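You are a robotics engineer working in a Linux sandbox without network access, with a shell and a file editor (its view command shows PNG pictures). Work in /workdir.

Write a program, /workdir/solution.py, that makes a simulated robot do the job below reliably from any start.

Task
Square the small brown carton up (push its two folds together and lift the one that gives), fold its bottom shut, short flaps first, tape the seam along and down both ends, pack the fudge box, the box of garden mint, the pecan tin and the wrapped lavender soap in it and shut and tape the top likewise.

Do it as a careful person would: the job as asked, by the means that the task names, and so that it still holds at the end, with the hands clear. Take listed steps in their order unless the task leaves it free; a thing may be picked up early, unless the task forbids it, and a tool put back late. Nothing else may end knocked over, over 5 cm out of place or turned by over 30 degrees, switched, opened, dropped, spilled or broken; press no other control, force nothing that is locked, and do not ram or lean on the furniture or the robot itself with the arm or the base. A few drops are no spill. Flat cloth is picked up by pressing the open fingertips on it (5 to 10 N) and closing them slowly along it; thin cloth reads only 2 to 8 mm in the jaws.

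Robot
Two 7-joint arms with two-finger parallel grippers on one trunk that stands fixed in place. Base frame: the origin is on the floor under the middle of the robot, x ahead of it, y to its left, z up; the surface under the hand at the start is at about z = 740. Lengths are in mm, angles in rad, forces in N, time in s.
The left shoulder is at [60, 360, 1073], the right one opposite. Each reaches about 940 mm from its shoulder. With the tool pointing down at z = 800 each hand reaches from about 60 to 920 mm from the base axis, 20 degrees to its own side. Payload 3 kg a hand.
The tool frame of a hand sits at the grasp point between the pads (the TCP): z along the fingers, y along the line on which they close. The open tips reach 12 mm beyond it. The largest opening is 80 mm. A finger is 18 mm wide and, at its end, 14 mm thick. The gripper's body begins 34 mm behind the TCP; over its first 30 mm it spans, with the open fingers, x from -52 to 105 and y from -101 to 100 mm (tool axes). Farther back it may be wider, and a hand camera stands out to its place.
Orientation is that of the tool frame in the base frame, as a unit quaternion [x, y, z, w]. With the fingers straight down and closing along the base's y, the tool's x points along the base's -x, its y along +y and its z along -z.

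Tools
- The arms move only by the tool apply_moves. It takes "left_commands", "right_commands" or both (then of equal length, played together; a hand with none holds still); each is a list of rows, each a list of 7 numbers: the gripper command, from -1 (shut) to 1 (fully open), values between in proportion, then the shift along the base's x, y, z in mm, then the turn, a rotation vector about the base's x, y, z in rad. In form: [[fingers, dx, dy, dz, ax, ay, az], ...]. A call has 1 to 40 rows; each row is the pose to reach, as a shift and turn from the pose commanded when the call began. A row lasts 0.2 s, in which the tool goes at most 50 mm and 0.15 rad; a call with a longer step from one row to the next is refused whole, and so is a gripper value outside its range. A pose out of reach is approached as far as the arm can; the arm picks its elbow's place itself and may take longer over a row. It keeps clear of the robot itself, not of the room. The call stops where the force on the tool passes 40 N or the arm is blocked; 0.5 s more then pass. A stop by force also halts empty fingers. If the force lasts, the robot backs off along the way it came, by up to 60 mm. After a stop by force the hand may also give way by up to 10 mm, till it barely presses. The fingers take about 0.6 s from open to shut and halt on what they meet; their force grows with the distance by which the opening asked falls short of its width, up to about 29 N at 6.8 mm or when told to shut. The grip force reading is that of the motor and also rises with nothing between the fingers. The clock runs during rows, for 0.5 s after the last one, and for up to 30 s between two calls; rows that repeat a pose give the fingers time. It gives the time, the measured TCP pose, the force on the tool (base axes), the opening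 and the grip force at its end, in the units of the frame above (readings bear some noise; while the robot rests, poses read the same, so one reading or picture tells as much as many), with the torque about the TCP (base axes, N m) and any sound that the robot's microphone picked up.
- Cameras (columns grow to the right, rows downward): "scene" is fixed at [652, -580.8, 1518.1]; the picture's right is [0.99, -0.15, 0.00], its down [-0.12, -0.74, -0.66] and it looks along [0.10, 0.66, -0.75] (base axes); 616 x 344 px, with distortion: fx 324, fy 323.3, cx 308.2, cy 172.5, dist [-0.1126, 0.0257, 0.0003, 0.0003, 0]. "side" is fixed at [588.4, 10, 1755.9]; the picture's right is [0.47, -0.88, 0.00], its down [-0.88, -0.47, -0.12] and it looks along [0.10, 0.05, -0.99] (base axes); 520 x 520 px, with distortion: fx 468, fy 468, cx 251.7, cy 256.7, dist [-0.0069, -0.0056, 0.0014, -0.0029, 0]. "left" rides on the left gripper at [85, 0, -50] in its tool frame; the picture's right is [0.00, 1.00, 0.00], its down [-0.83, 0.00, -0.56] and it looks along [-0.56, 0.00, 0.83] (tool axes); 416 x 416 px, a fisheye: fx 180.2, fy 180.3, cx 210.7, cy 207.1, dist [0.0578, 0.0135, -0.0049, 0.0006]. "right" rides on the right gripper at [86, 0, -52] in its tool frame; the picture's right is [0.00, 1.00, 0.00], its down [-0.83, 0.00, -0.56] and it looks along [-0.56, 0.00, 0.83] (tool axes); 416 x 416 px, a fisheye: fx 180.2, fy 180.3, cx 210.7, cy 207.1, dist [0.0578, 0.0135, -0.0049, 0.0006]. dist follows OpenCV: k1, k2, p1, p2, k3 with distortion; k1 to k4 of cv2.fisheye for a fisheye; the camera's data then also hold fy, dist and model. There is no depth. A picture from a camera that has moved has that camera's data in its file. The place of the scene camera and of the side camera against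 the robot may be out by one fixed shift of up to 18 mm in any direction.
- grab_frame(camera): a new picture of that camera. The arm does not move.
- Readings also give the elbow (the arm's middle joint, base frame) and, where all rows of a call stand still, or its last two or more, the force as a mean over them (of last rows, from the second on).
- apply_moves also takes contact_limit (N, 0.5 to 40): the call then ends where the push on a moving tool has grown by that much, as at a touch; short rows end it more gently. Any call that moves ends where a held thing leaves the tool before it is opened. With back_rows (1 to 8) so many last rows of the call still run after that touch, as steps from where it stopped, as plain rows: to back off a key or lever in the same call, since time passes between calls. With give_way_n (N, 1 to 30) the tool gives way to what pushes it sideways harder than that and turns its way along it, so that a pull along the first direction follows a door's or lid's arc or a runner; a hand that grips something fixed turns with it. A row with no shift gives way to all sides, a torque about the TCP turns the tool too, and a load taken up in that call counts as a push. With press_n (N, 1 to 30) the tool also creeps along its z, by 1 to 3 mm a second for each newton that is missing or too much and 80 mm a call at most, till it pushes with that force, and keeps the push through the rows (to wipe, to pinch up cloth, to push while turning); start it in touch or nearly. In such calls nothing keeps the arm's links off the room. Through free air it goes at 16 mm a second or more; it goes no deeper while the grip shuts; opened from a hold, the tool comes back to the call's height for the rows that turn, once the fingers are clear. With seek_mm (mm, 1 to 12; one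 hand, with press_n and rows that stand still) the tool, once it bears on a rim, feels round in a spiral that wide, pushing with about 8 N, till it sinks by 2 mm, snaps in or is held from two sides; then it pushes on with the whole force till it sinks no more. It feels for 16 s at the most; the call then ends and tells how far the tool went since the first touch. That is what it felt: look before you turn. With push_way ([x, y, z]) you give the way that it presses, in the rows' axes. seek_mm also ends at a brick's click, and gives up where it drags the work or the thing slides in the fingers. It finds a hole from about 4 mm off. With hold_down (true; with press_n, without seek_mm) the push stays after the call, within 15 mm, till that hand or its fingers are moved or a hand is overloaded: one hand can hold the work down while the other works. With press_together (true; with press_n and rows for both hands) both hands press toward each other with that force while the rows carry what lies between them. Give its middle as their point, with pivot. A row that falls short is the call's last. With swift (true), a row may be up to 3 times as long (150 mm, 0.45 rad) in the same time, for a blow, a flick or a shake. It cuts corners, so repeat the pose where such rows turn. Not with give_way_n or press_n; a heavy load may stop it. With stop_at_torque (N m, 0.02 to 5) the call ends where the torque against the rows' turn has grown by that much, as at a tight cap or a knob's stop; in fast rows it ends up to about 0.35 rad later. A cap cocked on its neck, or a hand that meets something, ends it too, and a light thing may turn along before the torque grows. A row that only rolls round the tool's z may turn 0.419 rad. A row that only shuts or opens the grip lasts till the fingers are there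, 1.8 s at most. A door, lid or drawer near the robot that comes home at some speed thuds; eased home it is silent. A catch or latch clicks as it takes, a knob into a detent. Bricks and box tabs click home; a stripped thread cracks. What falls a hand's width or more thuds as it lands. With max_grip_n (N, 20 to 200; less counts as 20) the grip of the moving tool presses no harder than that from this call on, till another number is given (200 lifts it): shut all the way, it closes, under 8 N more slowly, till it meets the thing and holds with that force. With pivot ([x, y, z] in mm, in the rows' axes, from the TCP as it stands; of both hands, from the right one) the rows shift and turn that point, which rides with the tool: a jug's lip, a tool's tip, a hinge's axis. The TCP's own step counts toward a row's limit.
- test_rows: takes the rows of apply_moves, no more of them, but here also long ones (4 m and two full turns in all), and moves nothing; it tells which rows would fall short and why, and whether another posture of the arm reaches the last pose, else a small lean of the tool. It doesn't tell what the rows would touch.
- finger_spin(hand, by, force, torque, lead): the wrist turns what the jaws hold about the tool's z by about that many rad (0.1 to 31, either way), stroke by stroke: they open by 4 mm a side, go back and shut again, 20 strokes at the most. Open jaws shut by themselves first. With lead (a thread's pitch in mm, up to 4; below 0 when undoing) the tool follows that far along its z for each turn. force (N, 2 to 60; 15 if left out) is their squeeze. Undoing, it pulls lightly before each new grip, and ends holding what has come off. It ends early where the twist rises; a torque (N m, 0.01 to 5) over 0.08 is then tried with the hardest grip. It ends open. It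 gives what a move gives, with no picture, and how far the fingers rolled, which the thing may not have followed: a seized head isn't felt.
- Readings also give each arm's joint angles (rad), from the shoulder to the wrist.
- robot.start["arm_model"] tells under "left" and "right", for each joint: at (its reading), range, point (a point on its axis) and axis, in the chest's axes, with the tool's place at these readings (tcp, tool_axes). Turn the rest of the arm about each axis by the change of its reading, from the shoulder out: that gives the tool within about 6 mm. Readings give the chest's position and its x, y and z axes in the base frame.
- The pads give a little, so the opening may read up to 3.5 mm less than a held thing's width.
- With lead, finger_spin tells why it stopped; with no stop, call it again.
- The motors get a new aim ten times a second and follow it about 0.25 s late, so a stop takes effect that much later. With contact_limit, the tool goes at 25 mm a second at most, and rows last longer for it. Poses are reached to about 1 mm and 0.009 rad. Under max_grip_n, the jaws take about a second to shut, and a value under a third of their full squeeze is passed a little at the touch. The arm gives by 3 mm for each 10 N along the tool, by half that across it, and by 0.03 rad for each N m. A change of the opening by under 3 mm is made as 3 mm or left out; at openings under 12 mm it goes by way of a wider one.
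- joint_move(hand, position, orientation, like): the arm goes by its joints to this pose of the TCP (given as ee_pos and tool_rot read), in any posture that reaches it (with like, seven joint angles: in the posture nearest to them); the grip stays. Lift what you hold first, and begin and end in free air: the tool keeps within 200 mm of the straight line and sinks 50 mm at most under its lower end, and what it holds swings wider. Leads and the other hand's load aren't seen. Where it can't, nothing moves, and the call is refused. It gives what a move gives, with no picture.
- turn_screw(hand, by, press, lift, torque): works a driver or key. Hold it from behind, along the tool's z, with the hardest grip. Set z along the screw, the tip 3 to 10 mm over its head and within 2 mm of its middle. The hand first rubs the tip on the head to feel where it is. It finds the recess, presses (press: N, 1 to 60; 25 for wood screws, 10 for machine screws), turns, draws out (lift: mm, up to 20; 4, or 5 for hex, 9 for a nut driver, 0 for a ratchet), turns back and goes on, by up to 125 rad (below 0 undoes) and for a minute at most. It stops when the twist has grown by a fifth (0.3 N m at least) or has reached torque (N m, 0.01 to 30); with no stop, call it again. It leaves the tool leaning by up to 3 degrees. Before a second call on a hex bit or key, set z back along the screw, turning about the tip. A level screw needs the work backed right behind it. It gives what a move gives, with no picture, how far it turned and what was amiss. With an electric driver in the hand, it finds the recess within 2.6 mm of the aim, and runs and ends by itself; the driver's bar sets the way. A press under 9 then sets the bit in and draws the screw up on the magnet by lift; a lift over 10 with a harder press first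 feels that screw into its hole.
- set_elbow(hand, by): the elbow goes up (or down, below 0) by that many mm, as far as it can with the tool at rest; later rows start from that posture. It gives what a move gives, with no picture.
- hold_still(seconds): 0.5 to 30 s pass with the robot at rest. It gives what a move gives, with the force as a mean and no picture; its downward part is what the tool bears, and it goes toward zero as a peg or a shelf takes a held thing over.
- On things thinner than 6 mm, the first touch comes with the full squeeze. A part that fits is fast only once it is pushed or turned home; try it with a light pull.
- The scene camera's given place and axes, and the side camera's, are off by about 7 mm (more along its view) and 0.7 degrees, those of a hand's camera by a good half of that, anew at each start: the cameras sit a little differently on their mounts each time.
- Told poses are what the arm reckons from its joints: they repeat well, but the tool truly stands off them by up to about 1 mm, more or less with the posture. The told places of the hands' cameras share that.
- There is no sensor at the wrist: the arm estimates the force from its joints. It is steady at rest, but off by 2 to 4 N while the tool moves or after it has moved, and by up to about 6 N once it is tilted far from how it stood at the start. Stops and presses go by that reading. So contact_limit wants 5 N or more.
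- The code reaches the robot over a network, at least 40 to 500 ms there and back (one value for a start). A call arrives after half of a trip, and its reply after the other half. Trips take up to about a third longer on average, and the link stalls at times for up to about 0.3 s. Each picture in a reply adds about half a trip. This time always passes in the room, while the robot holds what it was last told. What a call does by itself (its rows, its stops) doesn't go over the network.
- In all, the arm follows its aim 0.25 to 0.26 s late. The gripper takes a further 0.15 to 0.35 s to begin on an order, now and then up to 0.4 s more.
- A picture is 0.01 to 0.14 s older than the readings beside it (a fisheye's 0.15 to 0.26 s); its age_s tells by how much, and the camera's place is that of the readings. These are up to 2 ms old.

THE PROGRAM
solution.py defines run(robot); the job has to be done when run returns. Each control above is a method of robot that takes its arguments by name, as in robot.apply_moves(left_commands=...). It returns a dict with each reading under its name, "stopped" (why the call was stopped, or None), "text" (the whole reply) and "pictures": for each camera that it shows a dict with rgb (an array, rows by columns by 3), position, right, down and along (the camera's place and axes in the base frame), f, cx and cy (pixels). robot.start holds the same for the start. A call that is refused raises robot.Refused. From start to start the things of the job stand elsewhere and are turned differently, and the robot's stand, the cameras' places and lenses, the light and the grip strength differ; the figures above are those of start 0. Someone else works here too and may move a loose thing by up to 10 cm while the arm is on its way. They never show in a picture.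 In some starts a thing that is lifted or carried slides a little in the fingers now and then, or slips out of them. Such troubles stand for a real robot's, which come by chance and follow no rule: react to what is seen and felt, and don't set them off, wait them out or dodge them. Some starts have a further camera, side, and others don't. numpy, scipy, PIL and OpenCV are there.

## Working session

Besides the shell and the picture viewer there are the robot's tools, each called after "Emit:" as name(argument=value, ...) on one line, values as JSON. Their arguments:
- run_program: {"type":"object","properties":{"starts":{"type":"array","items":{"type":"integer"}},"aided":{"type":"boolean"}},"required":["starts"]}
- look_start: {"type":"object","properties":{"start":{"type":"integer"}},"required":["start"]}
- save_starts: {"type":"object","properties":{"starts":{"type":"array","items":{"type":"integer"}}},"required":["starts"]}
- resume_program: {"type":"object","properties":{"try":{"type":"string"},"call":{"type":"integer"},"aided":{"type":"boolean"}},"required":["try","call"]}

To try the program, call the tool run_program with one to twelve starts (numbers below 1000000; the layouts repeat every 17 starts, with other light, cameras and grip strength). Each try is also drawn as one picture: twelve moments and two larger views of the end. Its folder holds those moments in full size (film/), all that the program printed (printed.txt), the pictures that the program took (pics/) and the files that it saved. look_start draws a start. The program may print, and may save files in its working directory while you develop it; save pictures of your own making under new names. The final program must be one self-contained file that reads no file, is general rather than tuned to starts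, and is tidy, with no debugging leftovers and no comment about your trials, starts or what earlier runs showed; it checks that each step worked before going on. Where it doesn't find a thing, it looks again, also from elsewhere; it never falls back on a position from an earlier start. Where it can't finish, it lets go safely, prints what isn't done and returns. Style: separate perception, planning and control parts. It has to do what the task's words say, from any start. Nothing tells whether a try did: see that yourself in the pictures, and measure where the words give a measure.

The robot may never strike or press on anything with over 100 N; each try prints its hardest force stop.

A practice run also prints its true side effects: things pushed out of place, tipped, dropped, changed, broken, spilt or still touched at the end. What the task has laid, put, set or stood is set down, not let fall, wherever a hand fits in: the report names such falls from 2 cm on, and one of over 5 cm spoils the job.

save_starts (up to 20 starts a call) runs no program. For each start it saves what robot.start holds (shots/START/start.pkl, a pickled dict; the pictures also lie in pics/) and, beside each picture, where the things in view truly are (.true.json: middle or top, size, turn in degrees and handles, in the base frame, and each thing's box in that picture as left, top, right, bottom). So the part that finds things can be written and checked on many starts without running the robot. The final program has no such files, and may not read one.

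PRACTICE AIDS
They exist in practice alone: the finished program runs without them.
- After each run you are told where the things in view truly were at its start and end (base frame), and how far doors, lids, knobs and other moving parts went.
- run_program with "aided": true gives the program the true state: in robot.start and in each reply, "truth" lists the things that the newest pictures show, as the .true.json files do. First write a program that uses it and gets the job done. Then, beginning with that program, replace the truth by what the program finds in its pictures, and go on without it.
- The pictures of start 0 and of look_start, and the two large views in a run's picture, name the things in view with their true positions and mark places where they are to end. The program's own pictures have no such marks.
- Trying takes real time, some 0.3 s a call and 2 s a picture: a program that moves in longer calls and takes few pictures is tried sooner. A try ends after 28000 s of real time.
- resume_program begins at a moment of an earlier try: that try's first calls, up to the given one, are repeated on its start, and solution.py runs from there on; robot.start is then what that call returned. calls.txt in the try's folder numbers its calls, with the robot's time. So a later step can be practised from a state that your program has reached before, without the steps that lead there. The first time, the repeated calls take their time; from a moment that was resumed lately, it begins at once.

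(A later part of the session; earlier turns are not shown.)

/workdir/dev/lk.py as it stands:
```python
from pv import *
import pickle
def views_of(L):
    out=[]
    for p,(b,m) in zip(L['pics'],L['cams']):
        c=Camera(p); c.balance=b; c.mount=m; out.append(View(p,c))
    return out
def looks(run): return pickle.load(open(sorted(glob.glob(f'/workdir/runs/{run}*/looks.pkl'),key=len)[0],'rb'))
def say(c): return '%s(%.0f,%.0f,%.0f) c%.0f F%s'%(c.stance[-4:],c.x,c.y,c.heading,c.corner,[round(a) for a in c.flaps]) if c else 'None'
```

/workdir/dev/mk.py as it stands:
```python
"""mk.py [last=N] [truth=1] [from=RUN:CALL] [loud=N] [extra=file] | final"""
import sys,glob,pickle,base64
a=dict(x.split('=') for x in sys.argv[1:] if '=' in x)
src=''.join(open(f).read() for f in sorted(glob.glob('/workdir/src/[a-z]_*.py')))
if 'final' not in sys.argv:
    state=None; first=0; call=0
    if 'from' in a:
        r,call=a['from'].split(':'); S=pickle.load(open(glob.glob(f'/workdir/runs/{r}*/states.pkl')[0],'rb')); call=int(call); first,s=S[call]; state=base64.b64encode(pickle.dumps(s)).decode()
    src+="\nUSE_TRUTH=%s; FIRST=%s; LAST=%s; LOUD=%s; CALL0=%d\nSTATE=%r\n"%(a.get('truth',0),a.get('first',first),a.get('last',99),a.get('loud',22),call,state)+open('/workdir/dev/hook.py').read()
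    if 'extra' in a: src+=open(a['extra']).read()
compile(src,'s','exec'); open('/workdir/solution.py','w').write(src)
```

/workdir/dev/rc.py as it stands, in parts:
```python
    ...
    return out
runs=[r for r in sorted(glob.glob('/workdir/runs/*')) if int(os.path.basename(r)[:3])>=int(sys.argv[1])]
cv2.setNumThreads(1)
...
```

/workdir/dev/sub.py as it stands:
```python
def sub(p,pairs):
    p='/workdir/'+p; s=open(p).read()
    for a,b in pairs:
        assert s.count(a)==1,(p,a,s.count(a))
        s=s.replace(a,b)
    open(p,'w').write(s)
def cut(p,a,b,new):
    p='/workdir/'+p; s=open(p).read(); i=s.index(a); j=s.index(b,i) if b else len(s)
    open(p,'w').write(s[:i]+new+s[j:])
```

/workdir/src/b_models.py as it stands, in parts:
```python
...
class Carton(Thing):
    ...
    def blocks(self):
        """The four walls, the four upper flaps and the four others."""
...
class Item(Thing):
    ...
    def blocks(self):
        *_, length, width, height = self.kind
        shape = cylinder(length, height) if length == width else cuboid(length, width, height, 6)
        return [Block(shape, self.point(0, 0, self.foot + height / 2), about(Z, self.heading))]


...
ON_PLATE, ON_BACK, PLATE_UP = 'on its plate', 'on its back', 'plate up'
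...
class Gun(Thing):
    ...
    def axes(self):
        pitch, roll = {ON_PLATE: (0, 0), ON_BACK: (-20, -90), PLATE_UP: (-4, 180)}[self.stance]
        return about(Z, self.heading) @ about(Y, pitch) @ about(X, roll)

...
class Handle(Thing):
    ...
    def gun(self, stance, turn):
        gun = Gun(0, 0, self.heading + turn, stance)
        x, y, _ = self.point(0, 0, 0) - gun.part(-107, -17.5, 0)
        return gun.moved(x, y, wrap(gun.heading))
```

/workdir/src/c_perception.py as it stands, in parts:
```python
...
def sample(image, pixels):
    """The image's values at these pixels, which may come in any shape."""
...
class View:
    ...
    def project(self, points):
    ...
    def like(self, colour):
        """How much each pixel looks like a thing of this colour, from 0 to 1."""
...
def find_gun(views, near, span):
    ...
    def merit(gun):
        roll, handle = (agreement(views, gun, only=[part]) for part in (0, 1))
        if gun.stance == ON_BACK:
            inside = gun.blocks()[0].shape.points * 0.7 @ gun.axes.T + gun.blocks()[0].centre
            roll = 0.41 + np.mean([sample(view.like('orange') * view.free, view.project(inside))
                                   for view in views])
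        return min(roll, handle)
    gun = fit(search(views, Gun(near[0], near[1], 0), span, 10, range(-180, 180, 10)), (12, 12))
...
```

```bash
cd /workdir/dev; cat > p.py <<'E'
from sub import *
sub('src/c_perception.py',[
("""        if gun.stance == ON_BACK:
            inside = gun.blocks()[0].shape.points * 0.7 @ gun.axes.T + gun.blocks()[0].centre
            roll = 0.41 + np.mean([sample(view.like('orange') * view.free, view.project(inside))
                                   for view in views])
""","""        if gun.stance == ON_BACK:  # The plate may hide the roll, so a clear handle counts for it.
            inside = gun.blocks()[0].shape.points * 0.7 @ gun.axes.T + gun.blocks()[0].centre
            orange = [sample(view.like('orange') * view.free, view.project(inside))
                      for view in views]
            roll = np.mean(orange) + handle / 2
""")])
E
python p.py; sed -e 's/>=int(sys.argv\[1\])\]/ in (99,102) and r[-2:] in ("63","52")]/' rc.py > rc2.py; python rc2.py 0 gun | cut -c1-125 | grep -E "099.63|102.63', (1[12][0-9]|25[0-9])|102.52|^g"
```

```text
g 67 a percentiles [ 0.  0.  0. 58.]
   ('099.63', 115) 2 views back on its plate: None [226.1 146.2] a0.00None
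   ('099.63', 122) 2 views back on its plate: on its back [-41.8  22.3  18.7] a0.32[0.05, 0.51]
   ('099.63', 132) 2 views back on its plate: on its back [-42.   19.   19.7] a0.32[0.04, 0.52]
   ('099.63', 142) 2 views back on its plate: None [198.2 -48.4] a0.00None
   ('099.63', 152) 2 views back on its plate: None [198.  -48.6] a0.00None
   ('099.63', 162) 2 views back on its plate: on its back [-42.   21.7  19. ] a0.31[0.05, 0.5]
   ('099.63', 172) 2 views back on its plate: on its back [-42.2  20.1  19.6] a0.31[0.05, 0.51]
   ('099.63', 182) 2 views back on its plate: None [197.7 -48.7] a0.00None
   ('102.52', 155) 2 views back on its back: None [-32.9 206.3] a0.00None
   ('102.52', 157) 1 views back on its back: on its back [-2.8  0.2  0.6] a0.60[0.21, 0.88]
   ('102.52', 162) 2 views back on its back: on its back [ 0.3 -0.8  0.4] a0.51[0.13, 0.77]
   ('102.52', 173) 2 views back on its back: on its back [ 3.7 -9.8  6.2] a0.40[0.18, 0.63]
   ('102.52', 175) 1 views back on its back: on its back [ -8.3 -15.8   7.9] a0.48[0.02, 0.8]
   ('102.52', 177) 1 views back on its back: on its back [ 2.8 -1.2  0.8] a0.60[0.14, 0.92]
   ('102.52', 179) 1 views back on its back: None [  69.4 -259.3] a0.00None
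   ('102.63', 119) 2 views back on its back: None [  4.5 175.7] a0.00None
   ('102.63', 121) 1 views back on its back: on its back [-0.2 -2.1 -0.5] a0.51[0.02, 0.88]
   ('102.63', 123) 1 views back on its back: on its back [-9.6 -3.2 -0.6] a0.60[0.33, 0.78]
   ('102.63', 128) 2 views back on its back: on its back [ 0.4 -2.2 -0.5] a0.58[0.3, 0.76]
   ('102.63', 251) 2 views back on its back: None [106.   51.6] a0.00None
   ('102.63', 253) 1 views back on its back: on its back [ -8.9 -17.    9.1] a0.50[0.17, 0.74]
   ('102.63', 258) 2 views back on its back: None [53.7 47.3] a0.00None
```

```bash
cd /workdir; python dev/mk.py final; wc -l solution.py; grep -nE "pickle|open\(|truth|DEV|import (os|sys|time)" solution.py; md5sum solution.py; mkdir -p bak/final1; cp src/*.py solution.py bak/final1/
```

```text
2113 solution.py
cea19d2d96500f99b72f2c1ab5f6c4a6  solution.py
```

Emit:
run_program(starts=[68,69,70,71,72,73,74,75,76,77])

```text
start 68: the program ran to its end; ended at 1085 s after 536 calls; force stops 0; side effects: none; picture: runs/103_start68/film.png
truly, at the start (base frame, mm): small brown carton middle [736.0, -52.0, 742.0], turned -93.0 degrees; fudge box middle [739.0, 313.0, 760.0], turned 180.0 degrees; small brown carton inside top [691.0, -50.0, 818.0], turned -93.0 degrees; box of garden mint middle [738.0, 213.0, 764.0], turned 180.0 degrees; pecan tin middle [642.0, 313.0, 763.0], turned 180.0 degrees; wrapped lavender soap middle [641.0, 218.0, 757.0], turned 180.0 degrees; wooden gift tray middle [693.0, 263.0, 745.0], turned 180.0 degrees; small brown carton back bottom flap middle [640.0, -197.0, 751.0], turned to 0.0 degrees (shut 90.0, open 0.0); small brown carton right bottom flap middle [643.0, -228.0, 744.0], turned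 to -0.0 degrees (shut 90.0, open 0.0); small brown carton back wall middle [729.0, -202.0, 751.0], turned to 178.0 degrees (shut 90.0, open 0.0); small brown carton right wall middle [728.0, -232.0, 744.0], turned to 2.0 degrees (shut 90.0, open 0.0); small brown carton front bottom flap middle [647.0, -48.0, 742.0], turned to 0.0 degrees (shut 90.0, open 0.0); small brown carton left bottom flap middle [652.0, -18.0, 748.0], turned to 0.0 degrees (shut 90.0, open 0.0); lid middle [750.0, 610.0, 1010.0], turned 90.0 degrees; water bottle middle [750.0, 610.0, 906.0], turned 90.0 degrees; small brown carton left wall middle [737.0, -22.0, 748.0], turned to 2.0 degrees (shut 90.0, open 0.0)
truly, at the end (base frame, mm): small brown carton middle [653.0, -182.0, 792.0], turned 159.0 degrees; fudge box middle [666.0, -138.0, 759.0], turned -111.0 degrees; small brown carton inside top [680.0, -111.0, 748.0], turned 159.0 degrees; box of garden mint middle [690.0, -72.0, 767.0], turned 159.0 degrees; pecan tin middle [691.0, -71.0, 806.0], turned -122.0 degrees; wrapped lavender soap middle [664.0, -139.0, 788.0], turned 158.0 degrees; small brown carton back top flap middle [693.0, -61.0, 872.0], turned to 41.7 degrees (shut 90.0, open 0.0); small brown carton right top flap middle [614.0, -84.0, 839.0], turned to 90.2 degrees (shut 90.0, open 0.0); small brown carton front top flap middle [662.0, -159.0, 872.0], turned to 41.4 degrees (shut 90.0, open 0.0); small brown carton right wall middle [578.0, -71.0, 792.0], turned to 87.6 degrees (shut 90.0, open 0.0); small brown carton back wall middle [702.0, -37.0, 792.0], turned to 92.4 degrees (shut 90.0, open 0.0); small brown carton left top flap middle [741.0, -136.0, 839.0], turned to 90.0 degrees (shut 90.0, open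 0.0); small brown carton right bottom flap middle [614.0, -84.0, 745.0], turned to 89.7 degrees (shut 90.0, open 0.0); small brown carton back bottom flap middle [688.0, -73.0, 742.0], turned to 90.0 degrees (shut 90.0, open 0.0); small brown carton front bottom flap middle [666.0, -147.0, 742.0], turned to 90.0 degrees (shut 90.0, open 0.0); small brown carton left wall middle [777.0, -148.0, 792.0], turned to 87.6 degrees (shut 90.0, open 0.0)
truly, parts that move: small brown carton back bottom flap turns from 90 (shut) to 0 (open) degrees: 0 at the start, -2.1 to 90.3 on the way, 90 at the end; small brown carton right bottom flap turns from 90 (shut) to 0 (open) degrees: -0 at the start, -0 to 149.7 on the way, 89.7 at the end; small brown carton back wall turns from 90 (shut) to 0 (open) degrees: 178 at the start, 45 to 178 on the way, 92.4 at the end; small brown carton right wall turns from 90 (shut) to 0 (open) degrees: 2 at the start, 2 to 135 on the way, 87.6 at the end; small brown carton front bottom flap turns from 90 (shut) to 0 (open) degrees: 0 at the start, -1.4 to 90.3 on the way, 90 at the end; small brown carton left bottom flap turns from 90 (shut) to 0 (open) degrees: 0 at the start, 0 to 150.4 on the way, 89.7 at the end; small brown carton left wall turns from 90 (shut) to 0 (open) degrees: 2 at the start, 2 to 135 on the way, 87.6 at the end; small brown carton left top flap turns from 90 (shut) to 0 (open) degrees: 0 at the start, 0 to 148.9 on the way, 90 at the end
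Starting the step anew: the box of garden mint is not between the fingers.
Starting the step anew: the tape gun has slid in the fingers.
Starting the step anew: the tape gun has slid in the fingers.
Starting the step anew: the tape gun has slid in the fingers.
Starting the step anew: the tape gun has slid in the fingers.
Stopped while taping the top: the tape does not lie along the seam and down both ends.
Not done: taping the top.

start 69: the program ran to its end; ended at 764 s after 350 calls; force stops 0; side effects: none; picture: runs/103_start69/film.png
truly, at the start (base frame, mm): small brown carton middle [771.0, -168.0, 742.0], turned -99.0 degrees; fudge box middle [731.0, 179.0, 760.0], turned -87.0 degrees; small brown carton inside top [727.0, -161.0, 818.0], turned -99.0 degrees; box of garden mint middle [831.0, 184.0, 764.0], turned -87.0 degrees; pecan tin middle [736.0, 82.0, 763.0], turned -87.0 degrees; wrapped lavender soap middle [831.0, 87.0, 757.0], turned -87.0 degrees; small brown carton back bottom flap middle [660.0, -302.0, 751.0], turned to 0.0 degrees (shut 90.0, open 0.0); small brown carton back wall middle [748.0, -316.0, 751.0], turned to 178.0 degrees (shut 90.0, open 0.0); small brown carton front bottom flap middle [683.0, -154.0, 742.0], turned to 0.0 degrees (shut 90.0, open 0.0); small brown carton left bottom flap middle [692.0, -125.0, 748.0], turned to 0.0 degrees (shut 90.0, open 0.0); small brown carton back top flap middle [835.0, -330.0, 751.0], turned to 0.0 degrees (shut 90.0, open 0.0); small brown carton left wall middle [776.0, -138.0, 748.0], turned to 2.0 degrees (shut 90.0, open 0.0); wooden gift tray middle [783.0, 137.0, 745.0], turned -87.0 degrees; lid middle [750.0, 510.0, 1010.0], turned 90.0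 degrees; small brown carton front top flap middle [859.0, -182.0, 742.0], turned to 0.0 degrees (shut 90.0, open 0.0); small brown carton left top flap middle [860.0, -151.0, 748.0], turned to 0.0 degrees (shut 90.0, open 0.0)
truly, at the end (base frame, mm): small brown carton middle [660.0, -242.0, 792.0], turned 160.0 degrees; fudge box middle [672.0, -199.0, 759.0], turned -110.0 degrees; small brown carton inside top [686.0, -169.0, 748.0], turned 160.0 degrees; box of garden mint middle [696.0, -129.0, 767.0], turned -19.0 degrees; pecan tin middle [696.0, -130.0, 806.0], turned -10.0 degrees; wrapped lavender soap middle [671.0, -199.0, 788.0], turned -20.0 degrees; small brown carton left top flap middle [747.0, -193.0, 839.0], turned to 90.0 degrees (shut 90.0, open 0.0); small brown carton front top flap middle [673.0, -206.0, 843.0], turned to 90.3 degrees (shut 90.0, open 0.0); small brown carton right top flap middle [619.0, -144.0, 839.0], turned to 90.3 degrees (shut 90.0, open 0.0); small brown carton left wall middle [784.0, -205.0, 792.0], turned to 87.5 degrees (shut 90.0, open 0.0); small brown carton back top flap middle [693.0, -131.0, 843.0], turned to 90.3 degrees (shut 90.0, open 0.0); small brown carton right wall middle [583.0, -132.0, 792.0], turned to 87.5 degrees (shut 90.0, open 0.0); small brown carton left bottom flap middle [747.0, -193.0, 745.0], turned to 89.7 degrees (shut 90.0, open 0.0); small brown carton back wall middle [706.0, -95.0, 792.0], turned to 92.5 degrees (shut 90.0, open 0.0); small brown carton front bottom flap middle [673.0, -206.0, 742.0], turned to 90.0 degrees (shut 90.0, open 0.0); small brown carton back bottom flap middle [693.0, -131.0, 742.0], turned to 90.0 degrees (shut 90.0, open 0.0)
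truly, parts that move: small brown carton back bottom flap turns from 90 (shut) to 0 (open) degrees: 0 at the start, -1.5 to 90.3 on the way, 90 at the end; small brown carton back wall turns from 90 (shut) to 0 (open) degrees: 178 at the start, 45 to 178 on the way, 92.5 at the end; small brown carton front bottom flap turns from 90 (shut) to 0 (open) degrees: 0 at the start, -1.5 to 90.3 on the way, 90 at the end; small brown carton left bottom flap turns from 90 (shut) to 0 (open) degrees: 0 at the start, 0 to 149 on the way, 89.7 at the end; small brown carton back top flap turns from 90 (shut) to 0 (open) degrees: 0 at the start, -122 to 90.3 on the way, 90.3 at the end; small brown carton left wall turns from 90 (shut) to 0 (open) degrees: 2 at the start, 2 to 135 on the way, 87.5 at the end; small brown carton front top flap turns from 90 (shut) to 0 (open) degrees: 0 at the start, -122.2 to 90.3 on the way, 90.3 at the end; small brown carton left top flap turns from 90 (shut) to 0 (open) degrees: 0 at the start, 0 to 148.9 on the way, 90 at the end
The carton is packed and taped.

start 70: the program ran to its end; ended at 829 s after 376 calls; force stops 0; side effects: none; picture: runs/103_start70/film.png
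truly, at the start (base frame, mm): small brown carton middle [640.0, -72.0, 742.0], turned -86.0 degrees; fudge box middle [624.0, 131.0, 760.0], turned 70.0 degrees; small brown carton inside top [595.0, -75.0, 818.0], turned -86.0 degrees; box of garden mint middle [530.0, 165.0, 764.0], turned 70.0 degrees; pecan tin middle [657.0, 222.0, 763.0], turned 70.0 degrees; wrapped lavender soap middle [567.0, 254.0, 757.0], turned 70.0 degrees; small brown carton back bottom flap middle [561.0, -227.0, 751.0], turned to 0.0 degrees (shut 90.0, open 0.0); small brown carton back wall middle [650.0, -221.0, 751.0], turned to 178.0 degrees (shut 90.0, open 0.0); small brown carton front bottom flap middle [551.0, -78.0, 742.0], turned to 0.0 degrees (shut 90.0, open 0.0); small brown carton left bottom flap middle [553.0, -47.0, 748.0], turned to 0.0 degrees (shut 90.0, open 0.0); small brown carton back top flap middle [738.0, -215.0, 751.0], turned to 0.0 degrees (shut 90.0, open 0.0); small brown carton left wall middle [638.0, -42.0, 748.0], turned to 2.0 degrees (shut 90.0, open 0.0); small brown carton front top flap middle [728.0, -66.0, 742.0], turned to 0.0 degrees (shut 90.0, open 0.0); small brown carton left top flap middle [722.0, -36.0, 748.0], turned to 0.0 degrees (shut 90.0, open 0.0); wooden gift tray middle [592.0, 190.0, 745.0], turned 70.0 degrees; lid middle [650.0, 560.0, 1010.0], turned 90.0 degrees
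truly, at the end (base frame, mm): small brown carton middle [601.0, -204.0, 792.0], turned 160.0 degrees; fudge box middle [613.0, -163.0, 759.0], turned 69.0 degrees; small brown carton inside top [627.0, -132.0, 748.0], turned 160.0 degrees; box of garden mint middle [638.0, -95.0, 767.0], turned 160.0 degrees; pecan tin middle [638.0, -94.0, 806.0], turned 137.0 degrees; wrapped lavender soap middle [612.0, -163.0, 788.0], turned 159.0 degrees; small brown carton left top flap middle [688.0, -156.0, 839.0], turned to 90.1 degrees (shut 90.0, open 0.0); small brown carton right top flap middle [560.0, -106.0, 839.0], turned to 90.0 degrees (shut 90.0, open 0.0); small brown carton front top flap middle [614.0, -168.0, 843.0], turned to 90.3 degrees (shut 90.0, open 0.0); small brown carton back top flap middle [634.0, -94.0, 843.0], turned to 90.3 degrees (shut 90.0, open 0.0); small brown carton left wall middle [724.0, -167.0, 792.0], turned to 87.5 degrees (shut 90.0, open 0.0); small brown carton right wall middle [523.0, -95.0, 792.0], turned to 87.5 degrees (shut 90.0, open 0.0); small brown carton back wall middle [647.0, -58.0, 792.0], turned to 92.5 degrees (shut 90.0, open 0.0); small brown carton left bottom flap middle [688.0, -156.0, 745.0], turned to 89.7 degrees (shut 90.0, open 0.0); small brown carton front bottom flap middle [614.0, -168.0, 742.0], turned to 90.0 degrees (shut 90.0, open 0.0); small brown carton back bottom flap middle [634.0, -94.0, 742.0], turned to 90.0 degrees (shut 90.0, open 0.0)
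truly, parts that move: small brown carton back bottom flap turns from 90 (shut) to 0 (open) degrees: 0 at the start, -5.9 to 90.3 on the way, 90 at the end; small brown carton back wall turns from 90 (shut) to 0 (open) degrees: 178 at the start, 45 to 178 on the way, 92.5 at the end; small brown carton front bottom flap turns from 90 (shut) to 0 (open) degrees: 0 at the start, -5.8 to 90.3 on the way, 90 at the end; small brown carton left bottom flap turns from 90 (shut) to 0 (open) degrees: 0 at the start, 0 to 150 on the way, 89.7 at the end; small brown carton back top flap turns from 90 (shut) to 0 (open) degrees: 0 at the start, -121.7 to 90.3 on the way, 90.3 at the end; small brown carton left wall turns from 90 (shut) to 0 (open) degrees: 2 at the start, 2 to 135 on the way, 87.5 at the end; small brown carton front top flap turns from 90 (shut) to 0 (open) degrees: 0 at the start, -122.8 to 90.3 on the way, 90.3 at the end; small brown carton left top flap turns from 90 (shut) to 0 (open) degrees: 0 at the start, -0.1 to 149 on the way, 90.1 at the end
The carton is packed and taped.

start 71: the program ran to its end; ended at 789 s after 353 calls; force stops 0; side effects: none; picture: runs/103_start71/film.png
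truly, at the start (base frame, mm): small brown carton middle [635.0, -11.0, 742.0], turned -65.0 degrees; fudge box middle [609.0, 297.0, 760.0], turned -78.0 degrees; small brown carton inside top [595.0, -30.0, 818.0], turned -65.0 degrees; box of garden mint middle [706.0, 318.0, 764.0], turned -78.0 degrees; pecan tin middle [629.0, 202.0, 763.0], turned -78.0 degrees; wrapped lavender soap middle [722.0, 222.0, 757.0], turned -78.0 degrees; small brown carton front bottom flap middle [555.0, -49.0, 742.0], turned to 0.0 degrees (shut 90.0, open 0.0); small brown carton left bottom flap middle [545.0, -20.0, 748.0], turned to 0.0 degrees (shut 90.0, open 0.0); small brown carton back bottom flap middle [619.0, -184.0, 751.0], turned to 0.0 degrees (shut 90.0, open 0.0); small brown carton left wall middle [622.0, 16.0, 748.0], turned to 2.0 degrees (shut 90.0, open 0.0); small brown carton back wall middle [699.0, -146.0, 751.0], turned to 178.0 degrees (shut 90.0, open 0.0); small brown carton left top flap middle [699.0, 53.0, 748.0], turned to 0.0 degrees (shut 90.0, open 0.0); small brown carton front top flap middle [715.0, 27.0, 742.0], turned to 0.0 degrees (shut 90.0, open 0.0); small brown carton back top flap middle [780.0, -108.0, 751.0], turned to 0.0 degrees (shut 90.0, open 0.0); lid middle [700.0, 610.0, 1010.0], turned 90.0 degrees; fish oil capsule middle [420.0, 613.0, 810.0], turned 2.0 degrees
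truly, at the end (base frame, mm): small brown carton middle [606.0, -181.0, 792.0], turned 159.0 degrees; fudge box middle [620.0, -136.0, 759.0], turned -111.0 degrees; small brown carton inside top [633.0, -109.0, 748.0], turned 159.0 degrees; box of garden mint middle [646.0, -69.0, 767.0], turned -21.0 degrees; pecan tin middle [646.0, -67.0, 806.0], turned -9.0 degrees; wrapped lavender soap middle [621.0, -135.0, 788.0], turned -20.0 degrees; small brown carton left top flap middle [694.0, -134.0, 839.0], turned to 90.3 degrees (shut 90.0, open 0.0); small brown carton right top flap middle [567.0, -82.0, 839.0], turned to 90.0 degrees (shut 90.0, open 0.0); small brown carton front top flap middle [620.0, -145.0, 843.0], turned to 90.3 degrees (shut 90.0, open 0.0); small brown carton back top flap middle [641.0, -71.0, 843.0], turned to 90.3 degrees (shut 90.0, open 0.0); small brown carton left wall middle [730.0, -145.0, 792.0], turned to 87.5 degrees (shut 90.0, open 0.0); small brown carton right wall middle [530.0, -70.0, 792.0], turned to 87.5 degrees (shut 90.0, open 0.0); small brown carton back wall middle [654.0, -35.0, 792.0], turned to 92.5 degrees (shut 90.0, open 0.0); small brown carton left bottom flap middle [694.0, -134.0, 745.0], turned to 89.7 degrees (shut 90.0, open 0.0); blue tape gun middle [709.0, -383.0, 769.0], turned 8.0 degrees; small brown carton front bottom flap middle [620.0, -145.0, 742.0], turned to 90.0 degrees (shut 90.0, open 0.0)
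truly, parts that move: small brown carton front bottom flap turns from 90 (shut) to 0 (open) degrees: 0 at the start, -5.9 to 90.3 on the way, 90 at the end; small brown carton left bottom flap turns from 90 (shut) to 0 (open) degrees: 0 at the start, 0 to 150.2 on the way, 89.7 at the end; small brown carton back bottom flap turns from 90 (shut) to 0 (open) degrees: 0 at the start, -6.3 to 90.3 on the way, 90 at the end; small brown carton left wall turns from 90 (shut) to 0 (open) degrees: 2 at the start, 2 to 135 on the way, 87.5 at the end; small brown carton back wall turns from 90 (shut) to 0 (open) degrees: 178 at the start, 45 to 178 on the way, 92.5 at the end; small brown carton left top flap turns from 90 (shut) to 0 (open) degrees: 0 at the start, -0.3 to 149.5 on the way, 90.3 at the end; small brown carton front top flap turns from 90 (shut) to 0 (open) degrees: 0 at the start, -122.3 to 90.3 on the way, 90.3 at the end; small brown carton back top flap turns from 90 (shut) to 0 (open) degrees: 0 at the start, -122.2 to 90.3 on the way, 90.3 at the end
The carton is packed and taped.

start 72: the program ran to its end; ended at 854 s after 414 calls; force stops 0; side effects: none; picture: runs/103_start72/film.png
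truly, at the start (base frame, mm): small brown carton middle [592.0, -70.0, 742.0], turned -62.0 degrees; fudge box middle [626.0, 228.0, 760.0], turned -81.0 degrees; small brown carton inside top [553.0, -91.0, 818.0], turned -62.0 degrees; box of garden mint middle [724.0, 244.0, 764.0], turned -81.0 degrees; pecan tin middle [641.0, 133.0, 763.0], turned -81.0 degrees; wrapped lavender soap middle [735.0, 148.0, 757.0], turned -81.0 degrees; small brown carton back bottom flap middle [585.0, -244.0, 751.0], turned to 0.0 degrees (shut 90.0, open 0.0); small brown carton back wall middle [663.0, -202.0, 751.0], turned to 178.0 degrees (shut 90.0, open 0.0); small brown carton front bottom flap middle [514.0, -112.0, 742.0], turned to 0.0 degrees (shut 90.0, open 0.0); small brown carton left bottom flap middle [503.0, -83.0, 748.0], turned to 0.0 degrees (shut 90.0, open 0.0); small brown carton right bottom flap middle [602.0, -269.0, 744.0], turned to -0.0 degrees (shut 90.0, open 0.0); small brown carton left wall middle [578.0, -43.0, 748.0], turned to 2.0 degrees (shut 90.0, open 0.0); wooden gift tray middle [682.0, 192.0, 745.0], turned -81.0 degrees; lid middle [650.0, 560.0, 1010.0], turned 90.0 degrees; small brown carton back top flap middle [741.0, -160.0, 751.0], turned to 0.0 degrees (shut 90.0, open 0.0); small brown carton front top flap middle [671.0, -28.0, 742.0], turned to 0.0 degrees (shut 90.0, open 0.0)
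truly, at the end (base frame, mm): small brown carton middle [596.0, -202.0, 792.0], turned 159.0 degrees; fudge box middle [609.0, -160.0, 759.0], turned -111.0 degrees; box of garden mint middle [634.0, -91.0, 767.0], turned -20.0 degrees; pecan tin middle [634.0, -89.0, 806.0], turned -5.0 degrees; wrapped lavender soap middle [610.0, -158.0, 788.0], turned -20.0 degrees; small brown carton left top flap middle [684.0, -155.0, 839.0], turned to 90.0 degrees (shut 90.0, open 0.0); small brown carton right top flap middle [556.0, -104.0, 839.0], turned to 90.1 degrees (shut 90.0, open 0.0); small brown carton front top flap middle [609.0, -167.0, 843.0], turned to 90.3 degrees (shut 90.0, open 0.0); small brown carton back top flap middle [631.0, -92.0, 843.0], turned to 90.3 degrees (shut 90.0, open 0.0); small brown carton left wall middle [720.0, -167.0, 792.0], turned to 87.7 degrees (shut 90.0, open 0.0); small brown carton right wall middle [520.0, -92.0, 792.0], turned to 87.7 degrees (shut 90.0, open 0.0); small brown carton back wall middle [645.0, -57.0, 792.0], turned to 92.3 degrees (shut 90.0, open 0.0); small brown carton left bottom flap middle [684.0, -155.0, 745.0], turned to 89.7 degrees (shut 90.0, open 0.0); small brown carton front bottom flap middle [609.0, -167.0, 742.0], turned to 90.0 degrees (shut 90.0, open 0.0); carton leaflet middle [984.0, -193.0, 873.0], turned -96.0 degrees; small brown carton back bottom flap middle [631.0, -92.0, 742.0], turned to 90.0 degrees (shut 90.0, open 0.0)
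truly, parts that move: small brown carton back bottom flap turns from 90 (shut) to 0 (open) degrees: 0 at the start, -3.4 to 90.3 on the way, 90 at the end; small brown carton back wall turns from 90 (shut) to 0 (open) degrees: 178 at the start, 45 to 178 on the way, 92.3 at the end; small brown carton front bottom flap turns from 90 (shut) to 0 (open) degrees: 0 at the start, -4 to 90.3 on the way, 90 at the end; small brown carton left bottom flap turns from 90 (shut) to 0 (open) degrees: 0 at the start, 0 to 150.1 on the way, 89.7 at the end; small brown carton right bottom flap turns from 90 (shut) to 0 (open) degrees: -0 at the start, -0 to 149.3 on the way, 89.7 at the end; small brown carton left wall turns from 90 (shut) to 0 (open) degrees: 2 at the start, 2 to 135 on the way, 87.7 at the end; small brown carton back top flap turns from 90 (shut) to 0 (open) degrees: 0 at the start, -122.7 to 90.3 on the way, 90.3 at the end; small brown carton front top flap turns from 90 (shut) to 0 (open) degrees: 0 at the start, -122.9 to 90.3 on the way, 90.3 at the end
Starting the step anew: the box of garden mint is not between the fingers.
Starting the step anew: the tape gun has slid in the fingers.
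The carton is packed and taped.

start 73: the program ran to its end; ended at 886 s after 359 calls; force stops 1, the hardest at 45 N; side effects: none; picture: runs/103_start73/film.png
truly, at the start (base frame, mm): small brown carton middle [612.0, -3.0, 742.0], turned -59.0 degrees; fudge box middle [712.0, 317.0, 760.0], turned 138.0 degrees; small brown carton inside top [573.0, -26.0, 818.0], turned -59.0 degrees; box of garden mint middle [644.0, 243.0, 764.0], turned 138.0 degrees; pecan tin middle [640.0, 382.0, 763.0], turned 138.0 degrees; wrapped lavender soap middle [576.0, 312.0, 757.0], turned 138.0 degrees; wooden gift tray middle [645.0, 310.0, 745.0], turned 138.0 degrees; small brown carton left bottom flap middle [523.0, -20.0, 748.0], turned to 0.0 degrees (shut 90.0, open 0.0); lid middle [650.0, 660.0, 1010.0], turned 90.0 degrees; small brown carton front bottom flap middle [535.0, -48.0, 742.0], turned to 0.0 degrees (shut 90.0, open 0.0); small brown carton left wall middle [596.0, 23.0, 748.0], turned to 2.0 degrees (shut 90.0, open 0.0); water bottle middle [650.0, 660.0, 906.0], turned 90.0 degrees; small brown carton back bottom flap middle [612.0, -177.0, 751.0], turned to 0.0 degrees (shut 90.0, open 0.0); small brown carton right bottom flap middle [631.0, -201.0, 744.0], turned to -0.0 degrees (shut 90.0, open 0.0); small brown carton back wall middle [688.0, -131.0, 751.0], turned to 178.0 degrees (shut 90.0, open 0.0); small brown carton left top flap middle [669.0, 67.0, 748.0], turned to 0.0 degrees (shut 90.0, open 0.0)
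truly, at the end (base frame, mm): small brown carton middle [600.0, -155.0, 792.0], turned 160.0 degrees; fudge box middle [614.0, -110.0, 759.0], turned 70.0 degrees; box of garden mint middle [638.0, -45.0, 767.0], turned 159.0 degrees; pecan tin middle [638.0, -45.0, 806.0], turned -171.0 degrees; wrapped lavender soap middle [613.0, -111.0, 788.0], turned 160.0 degrees; small brown carton left top flap middle [688.0, -106.0, 839.0], turned to 90.1 degrees (shut 90.0, open 0.0); small brown carton right top flap middle [560.0, -56.0, 839.0], turned to 90.0 degrees (shut 90.0, open 0.0); small brown carton front top flap middle [614.0, -119.0, 843.0], turned to 90.3 degrees (shut 90.0, open 0.0); small brown carton back top flap middle [634.0, -44.0, 843.0], turned to 90.3 degrees (shut 90.0, open 0.0); small brown carton left wall middle [724.0, -118.0, 792.0], turned to 87.5 degrees (shut 90.0, open 0.0); small brown carton right wall middle [524.0, -44.0, 792.0], turned to 87.5 degrees (shut 90.0, open 0.0); small brown carton back wall middle [648.0, -8.0, 792.0], turned to 92.5 degrees (shut 90.0, open 0.0); small brown carton left bottom flap middle [688.0, -106.0, 745.0], turned to 89.7 degrees (shut 90.0, open 0.0); blue tape gun middle [701.0, -351.0, 769.0], turned 6.0 degrees; small brown carton front bottom flap middle [614.0, -119.0, 742.0], turned to 90.0 degrees (shut 90.0, open 0.0); small brown carton back bottom flap middle [634.0, -44.0, 742.0], turned to 90.0 degrees (shut 90.0, open 0.0)
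truly, parts that move: small brown carton left bottom flap turns from 90 (shut) to 0 (open) degrees: 0 at the start, 0 to 151 on the way, 89.7 at the end; small brown carton front bottom flap turns from 90 (shut) to 0 (open) degrees: 0 at the start, -6.2 to 90.3 on the way, 90 at the end; small brown carton left wall turns from 90 (shut) to 0 (open) degrees: 2 at the start, 2 to 135 on the way, 87.5 at the end; small brown carton back bottom flap turns from 90 (shut) to 0 (open) degrees: 0 at the start, -6.9 to 90.4 on the way, 90 at the end; small brown carton right bottom flap turns from 90 (shut) to 0 (open) degrees: -0 at the start, -0 to 154 on the way, 89.7 at the end; small brown carton back wall turns from 90 (shut) to 0 (open) degrees: 178 at the start, 45 to 178 on the way, 92.5 at the end; small brown carton left top flap turns from 90 (shut) to 0 (open) degrees: 0 at the start, -0.2 to 149 on the way, 90.1 at the end; small brown carton front top flap turns from 90 (shut) to 0 (open) degrees: 0 at the start, -122.7 to 90.3 on the way, 90.3 at the end
Starting the step anew: stopped in row 24 (right hand): the force on the tool passed its limit at 45 N (the readings are from after the stop); the commanded pose is now the measured one.
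The carton is packed and taped.

start 74: the program ran to its end; ended at 762 s after 361 calls; force stops 0; side effects: none; picture: runs/103_start74/film.png
truly, at the start (base frame, mm): small brown carton middle [620.0, -41.0, 742.0], turned -105.0 degrees; fudge box middle [546.0, 305.0, 760.0], turned -97.0 degrees; small brown carton inside top [577.0, -29.0, 818.0], turned -105.0 degrees; box of garden mint middle [645.0, 292.0, 764.0], turned -97.0 degrees; pecan tin middle [534.0, 209.0, 763.0], turned -97.0 degrees; wrapped lavender soap middle [628.0, 197.0, 757.0], turned -97.0 degrees; small brown carton back wall middle [581.0, -186.0, 751.0], turned to 178.0 degrees (shut 90.0, open 0.0); small brown carton right wall middle [572.0, -215.0, 744.0], turned to 2.0 degrees (shut 90.0, open 0.0); small brown carton back top flap middle [666.0, -209.0, 751.0], turned to 0.0 degrees (shut 90.0, open 0.0); small brown carton back bottom flap middle [495.0, -162.0, 751.0], turned to 0.0 degrees (shut 90.0, open 0.0); lid middle [650.0, 610.0, 1010.0], turned 90.0 degrees; small brown carton right top flap middle [654.0, -237.0, 744.0], turned to -0.0 degrees (shut 90.0, open 0.0); wooden gift tray middle [590.0, 254.0, 745.0], turned -97.0 degrees; small brown carton right bottom flap middle [491.0, -192.0, 744.0], turned to -0.0 degrees (shut 90.0, open 0.0); small brown carton left wall middle [628.0, -12.0, 748.0], turned to 2.0 degrees (shut 90.0, open 0.0); small brown carton front top flap middle [706.0, -65.0, 742.0], turned to 0.0 degrees (shut 90.0, open 0.0)
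truly, at the end (base frame, mm): small brown carton middle [602.0, -183.0, 792.0], turned 159.0 degrees; fudge box middle [615.0, -142.0, 759.0], turned -112.0 degrees; small brown carton inside top [630.0, -111.0, 748.0], turned 159.0 degrees; box of garden mint middle [641.0, -75.0, 767.0], turned -22.0 degrees; pecan tin middle [640.0, -76.0, 806.0], turned -29.0 degrees; wrapped lavender soap middle [614.0, -143.0, 788.0], turned -21.0 degrees; small brown carton left top flap middle [691.0, -136.0, 839.0], turned to 90.1 degrees (shut 90.0, open 0.0); small brown carton right top flap middle [563.0, -84.0, 839.0], turned to 90.0 degrees (shut 90.0, open 0.0); small brown carton front top flap middle [616.0, -147.0, 843.0], turned to 90.3 degrees (shut 90.0, open 0.0); small brown carton left wall middle [727.0, -148.0, 792.0], turned to 87.6 degrees (shut 90.0, open 0.0); small brown carton back top flap middle [638.0, -73.0, 843.0], turned to 90.3 degrees (shut 90.0, open 0.0); small brown carton right wall middle [527.0, -72.0, 792.0], turned to 87.6 degrees (shut 90.0, open 0.0); small brown carton back wall middle [652.0, -37.0, 792.0], turned to 92.4 degrees (shut 90.0, open 0.0); small brown carton left bottom flap middle [691.0, -136.0, 745.0], turned to 89.7 degrees (shut 90.0, open 0.0); small brown carton front bottom flap middle [616.0, -147.0, 742.0], turned to 90.0 degrees (shut 90.0, open 0.0); small brown carton back bottom flap middle [638.0, -73.0, 742.0], turned to 90.0 degrees (shut 90.0, open 0.0)
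truly, parts that move: small brown carton back wall turns from 90 (shut) to 0 (open) degrees: 178 at the start, 45 to 178 on the way, 92.4 at the end; small brown carton right wall turns from 90 (shut) to 0 (open) degrees: 2 at the start, 2 to 135 on the way, 87.6 at the end; small brown carton back top flap turns from 90 (shut) to 0 (open) degrees: 0 at the start, -121.9 to 90.3 on the way, 90.3 at the end; small brown carton back bottom flap turns from 90 (shut) to 0 (open) degrees: 0 at the start, -6 to 90.4 on the way, 90 at the end; small brown carton right top flap turns from 90 (shut) to 0 (open) degrees: -0 at the start, -0.1 to 148.9 on the way, 90 at the end; small brown carton right bottom flap turns from 90 (shut) to 0 (open) degrees: -0 at the start, -0 to 149.9 on the way, 89.7 at the end; small brown carton left wall turns from 90 (shut) to 0 (open) degrees: 2 at the start, 2 to 135 on the way, 87.6 at the end; small brown carton front top flap turns from 90 (shut) to 0 (open) degrees: 0 at the start, -121.6 to 90.3 on the way, 90.3 at the end
The carton is packed and taped.

start 75: the program ran to its end; ended at 956 s after 353 calls; force stops 0; side effects: none; picture: runs/103_start75/film.png
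truly, at the start (base frame, mm): small brown carton middle [591.0, -99.0, 742.0], turned -65.0 degrees; fudge box middle [601.0, 230.0, 760.0], turned -68.0 degrees; small brown carton inside top [550.0, -118.0, 818.0], turned -65.0 degrees; box of garden mint middle [694.0, 267.0, 764.0], turned -68.0 degrees; pecan tin middle [638.0, 140.0, 763.0], turned -68.0 degrees; wrapped lavender soap middle [726.0, 176.0, 757.0], turned -68.0 degrees; lid middle [650.0, 560.0, 1010.0], turned 90.0 degrees; small brown carton back bottom flap middle [573.0, -272.0, 751.0], turned to 0.0 degrees (shut 90.0, open 0.0); small brown carton right bottom flap middle [589.0, -298.0, 744.0], turned to -0.0 degrees (shut 90.0, open 0.0); small brown carton back wall middle [654.0, -235.0, 751.0], turned to 178.0 degrees (shut 90.0, open 0.0); small brown carton right wall middle [666.0, -263.0, 744.0], turned to 2.0 degrees (shut 90.0, open 0.0); wooden gift tray middle [665.0, 207.0, 745.0], turned -68.0 degrees; water bottle middle [650.0, 560.0, 906.0], turned 90.0 degrees; small brown carton front bottom flap middle [510.0, -136.0, 742.0], turned to 0.0 degrees (shut 90.0, open 0.0); small brown carton left bottom flap middle [501.0, -107.0, 748.0], turned to 0.0 degrees (shut 90.0, open 0.0); small brown carton left wall middle [578.0, -72.0, 748.0], turned to 2.0 degrees (shut 90.0, open 0.0)
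truly, at the end (base frame, mm): small brown carton middle [597.0, -202.0, 792.0], turned 159.0 degrees; fudge box middle [610.0, -159.0, 759.0], turned -110.0 degrees; small brown carton inside top [625.0, -130.0, 748.0], turned 159.0 degrees; box of garden mint middle [636.0, -91.0, 767.0], turned -21.0 degrees; pecan tin middle [635.0, -90.0, 806.0], turned 8.0 degrees; wrapped lavender soap middle [611.0, -156.0, 788.0], turned -20.0 degrees; small brown carton left top flap middle [685.0, -155.0, 839.0], turned to 90.0 degrees (shut 90.0, open 0.0); small brown carton right top flap middle [558.0, -103.0, 839.0], turned to 90.1 degrees (shut 90.0, open 0.0); small brown carton front top flap middle [611.0, -166.0, 843.0], turned to 90.3 degrees (shut 90.0, open 0.0); small brown carton left wall middle [722.0, -167.0, 792.0], turned to 87.5 degrees (shut 90.0, open 0.0); small brown carton back top flap middle [633.0, -92.0, 843.0], turned to 90.3 degrees (shut 90.0, open 0.0); small brown carton right wall middle [522.0, -91.0, 792.0], turned to 87.5 degrees (shut 90.0, open 0.0); small brown carton back wall middle [646.0, -56.0, 792.0], turned to 92.5 degrees (shut 90.0, open 0.0); small brown carton left bottom flap middle [685.0, -155.0, 745.0], turned to 89.7 degrees (shut 90.0, open 0.0); small brown carton front bottom flap middle [611.0, -166.0, 742.0], turned to 90.0 degrees (shut 90.0, open 0.0); small brown carton back bottom flap middle [633.0, -92.0, 742.0], turned to 90.0 degrees (shut 90.0, open 0.0)
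truly, parts that move: small brown carton back bottom flap turns from 90 (shut) to 0 (open) degrees: 0 at the start, -1.5 to 90.3 on the way, 90 at the end; small brown carton right bottom flap turns from 90 (shut) to 0 (open) degrees: -0 at the start, -0 to 150.2 on the way, 89.7 at the end; small brown carton back wall turns from 90 (shut) to 0 (open) degrees: 178 at the start, 45 to 178 on the way, 92.5 at the end; small brown carton right wall turns from 90 (shut) to 0 (open) degrees: 2 at the start, 2 to 135 on the way, 87.5 at the end; small brown carton front bottom flap turns from 90 (shut) to 0 (open) degrees: 0 at the start, -1.5 to 90.2 on the way, 90 at the end; small brown carton left bottom flap turns from 90 (shut) to 0 (open) degrees: 0 at the start, 0 to 149.2 on the way, 89.7 at the end; small brown carton left wall turns from 90 (shut) to 0 (open) degrees: 2 at the start, 2 to 135 on the way, 87.5 at the end; small brown carton back top flap turns from 90 (shut) to 0 (open) degrees: 0 at the start, -121.1 to 90.3 on the way, 90.3 at the end
The carton is packed and taped.

start 76: the program ran to its end; ended at 531 s after 283 calls; force stops 0; side effects: none; picture: runs/103_start76/film.png
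truly, at the start (base frame, mm): small brown carton middle [624.0, -102.0, 742.0], turned -88.0 degrees; fudge box middle [643.0, 136.0, 760.0], turned 53.0 degrees; small brown carton inside top [579.0, -103.0, 818.0], turned -88.0 degrees; box of garden mint middle [564.0, 197.0, 764.0], turned 53.0 degrees; pecan tin middle [702.0, 213.0, 763.0], turned 53.0 degrees; wrapped lavender soap middle [626.0, 271.0, 757.0], turned 53.0 degrees; small brown carton back bottom flap middle [539.0, -254.0, 751.0], turned to 0.0 degrees (shut 90.0, open 0.0); wooden gift tray middle [631.0, 202.0, 745.0], turned 53.0 degrees; small brown carton front bottom flap middle [535.0, -104.0, 742.0], turned to 0.0 degrees (shut 90.0, open 0.0); small brown carton left bottom flap middle [538.0, -74.0, 748.0], turned to 0.0 degrees (shut 90.0, open 0.0); small brown carton back wall middle [628.0, -251.0, 751.0], turned to 178.0 degrees (shut 90.0, open 0.0); small brown carton left wall middle [623.0, -71.0, 748.0], turned to 2.0 degrees (shut 90.0, open 0.0); lid middle [650.0, 560.0, 1010.0], turned 90.0 degrees; small brown carton back top flap middle [716.0, -249.0, 751.0], turned to 0.0 degrees (shut 90.0, open 0.0); water bottle middle [650.0, 560.0, 906.0], turned 90.0 degrees; small brown carton front top flap middle [712.0, -99.0, 742.0], turned to 0.0 degrees (shut 90.0, open 0.0)
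truly, at the end (base frame, mm): small brown carton middle [590.0, -205.0, 866.0], turned -20.0 degrees; fudge box middle [643.0, 136.0, 760.0], turned 53.0 degrees; small brown carton inside top [617.0, -133.0, 911.0], turned -20.0 degrees; box of garden mint middle [564.0, 197.0, 764.0], turned 53.0 degrees; pecan tin middle [702.0, 213.0, 763.0], turned 53.0 degrees; wrapped lavender soap middle [626.0, 271.0, 757.0], turned 53.0 degrees; small brown carton back bottom flap middle [639.0, -92.0, 940.0], turned to 53.3 degrees (shut 90.0, open 0.0); small brown carton left bottom flap middle [555.0, -111.0, 913.0], turned to 90.6 degrees (shut 90.0, open 0.0); small brown carton front bottom flap middle [601.0, -176.0, 940.0], turned to 53.3 degrees (shut 90.0, open 0.0); small brown carton left wall middle [520.0, -96.0, 866.0], turned to 87.4 degrees (shut 90.0, open 0.0); small brown carton right bottom flap middle [685.0, -156.0, 913.0], turned to 90.9 degrees (shut 90.0, open 0.0); small brown carton back wall middle [650.0, -63.0, 866.0], turned to 92.6 degrees (shut 90.0, open 0.0); small brown carton left top flap middle [520.0, -96.0, 782.0], turned to 0.0 degrees (shut 90.0, open 0.0); small brown carton back top flap middle [650.0, -63.0, 778.0], turned to 0.7 degrees (shut 90.0, open 0.0); small brown carton front top flap middle [591.0, -204.0, 778.0], turned to 1.2 degrees (shut 90.0, open 0.0); blue tape gun middle [665.0, -482.0, 769.0], turned -4.0 degrees
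truly, parts that move: small brown carton back bottom flap turns from 90 (shut) to 0 (open) degrees: 0 at the start, -5.4 to 90.3 on the way, 53.3 at the end; small brown carton front bottom flap turns from 90 (shut) to 0 (open) degrees: 0 at the start, -5.6 to 90.3 on the way, 53.3 at the end; small brown carton left bottom flap turns from 90 (shut) to 0 (open) degrees: 0 at the start, 0 to 149.8 on the way, 90.6 at the end; small brown carton back wall turns from 90 (shut) to 0 (open) degrees: 178 at the start, 45 to 178 on the way, 92.6 at the end; small brown carton left wall turns from 90 (shut) to 0 (open) degrees: 2 at the start, 2 to 135 on the way, 87.4 at the end; small brown carton back top flap turns from 90 (shut) to 0 (open) degrees: 0 at the start, -0.9 to 1.1 on the way, 0.7 at the end; small brown carton front top flap turns from 90 (shut) to 0 (open) degrees: 0 at the start, 0 to 1.4 on the way, 1.2 at the end; small brown carton left top flap turns from 90 (shut) to 0 (open) degrees: 0 at the start, 0 to 0 on the way, 0 at the end
Starting the step anew: the tape gun has slid in the fingers.
Starting the step anew: the tape gun has slid in the fingers.
Starting the step anew: the tape gun has slid in the fingers.
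Starting the step anew: the tape gun has slid in the fingers.
Stopped while taping the bottom: the tape does not lie along the seam and down both ends.
Not done: taping the bottom, turning the carton over, opening the top, packing the fudge box, packing the box of garden mint, packing the pecan tin, packing the wrapped lavender soap, folding the top shut, taping the top.

start 77: the program ran to its end; ended at 777 s after 360 calls; force stops 1, the hardest at 40 N; side effects: none; picture: runs/103_start77/film.png
truly, at the start (base frame, mm): fudge box middle [717.0, 283.0, 760.0], turned 157.0 degrees; small brown carton inside top [643.0, -39.0, 818.0], turned -103.0 degrees; box of garden mint middle [678.0, 191.0, 764.0], turned 157.0 degrees; pecan tin middle [628.0, 321.0, 763.0], turned 157.0 degrees; wrapped lavender soap middle [591.0, 234.0, 757.0], turned 157.0 degrees; lid middle [700.0, 610.0, 1010.0], turned 90.0 degrees; small brown carton back bottom flap middle [566.0, -174.0, 751.0], turned to 0.0 degrees (shut 90.0, open 0.0); water bottle middle [700.0, 610.0, 906.0], turned 90.0 degrees; small brown carton back wall middle [652.0, -195.0, 751.0], turned to 178.0 degrees (shut 90.0, open 0.0); small brown carton right wall middle [645.0, -224.0, 744.0], turned to 2.0 degrees (shut 90.0, open 0.0); wooden gift tray middle [656.0, 255.0, 745.0], turned 157.0 degrees; small brown carton front bottom flap middle [600.0, -28.0, 742.0], turned to 0.0 degrees (shut 90.0, open 0.0); fish oil capsule middle [420.0, 613.0, 810.0], turned 2.0 degrees; small brown carton left bottom flap middle [611.0, 0.0, 748.0], turned to 0.0 degrees (shut 90.0, open 0.0); fish oil capsule middle [420.0, 633.0, 810.0], turned 2.0 degrees; pill dish middle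 [420.0, 630.0, 810.0], turned 0.0 degrees
truly, at the end (base frame, mm): small brown carton middle [608.0, -185.0, 792.0], turned 159.0 degrees; fudge box middle [621.0, -140.0, 759.0], turned 70.0 degrees; small brown carton inside top [635.0, -113.0, 748.0], turned 159.0 degrees; box of garden mint middle [645.0, -74.0, 767.0], turned 159.0 degrees; pecan tin middle [645.0, -76.0, 806.0], turned -145.0 degrees; wrapped lavender soap middle [619.0, -141.0, 788.0], turned 159.0 degrees; small brown carton left top flap middle [696.0, -138.0, 839.0], turned to 90.0 degrees (shut 90.0, open 0.0); small brown carton right top flap middle [568.0, -86.0, 839.0], turned to 90.0 degrees (shut 90.0, open 0.0); small brown carton front top flap middle [621.0, -149.0, 843.0], turned to 90.3 degrees (shut 90.0, open 0.0); small brown carton left wall middle [732.0, -150.0, 792.0], turned to 87.5 degrees (shut 90.0, open 0.0); small brown carton back top flap middle [643.0, -75.0, 843.0], turned to 90.3 degrees (shut 90.0, open 0.0); small brown carton right wall middle [532.0, -74.0, 792.0], turned to 87.5 degrees (shut 90.0, open 0.0); small brown carton back wall middle [656.0, -39.0, 792.0], turned to 92.5 degrees (shut 90.0, open 0.0); small brown carton left bottom flap middle [696.0, -138.0, 745.0], turned to 89.7 degrees (shut 90.0, open 0.0); small brown carton front bottom flap middle [621.0, -149.0, 742.0], turned to 90.0 degrees (shut 90.0, open 0.0); small brown carton back bottom flap middle [643.0, -75.0, 742.0], turned to 90.0 degrees (shut 90.0, open 0.0)
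truly, parts that move: small brown carton back bottom flap turns from 90 (shut) to 0 (open) degrees: 0 at the start, -6.6 to 90.4 on the way, 90 at the end; small brown carton back wall turns from 90 (shut) to 0 (open) degrees: 178 at the start, 45 to 178 on the way, 92.5 at the end; small brown carton right wall turns from 90 (shut) to 0 (open) degrees: 2 at the start, 2 to 135 on the way, 87.5 at the end; small brown carton front bottom flap turns from 90 (shut) to 0 (open) degrees: 0 at the start, -7.1 to 90.4 on the way, 90 at the end; small brown carton left bottom flap turns from 90 (shut) to 0 (open) degrees: 0 at the start, 0 to 152.4 on the way, 89.7 at the end; small brown carton right top flap turns from 90 (shut) to 0 (open) degrees: -0 at the start, -1.3 to 149 on the way, 90 at the end; small brown carton back top flap turns from 90 (shut) to 0 (open) degrees: 0 at the start, -122.8 to 90.3 on the way, 90.3 at the end; small brown carton left wall turns from 90 (shut) to 0 (open) degrees: 2 at the start, 2 to 135 on the way, 87.5 at the end
Starting the step anew: stopped in row 23 (right hand): the force on the tool passed its limit at 40 N (the readings are from after the stop); the commanded pose is now the measured one.
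The carton is packed and taped.
```

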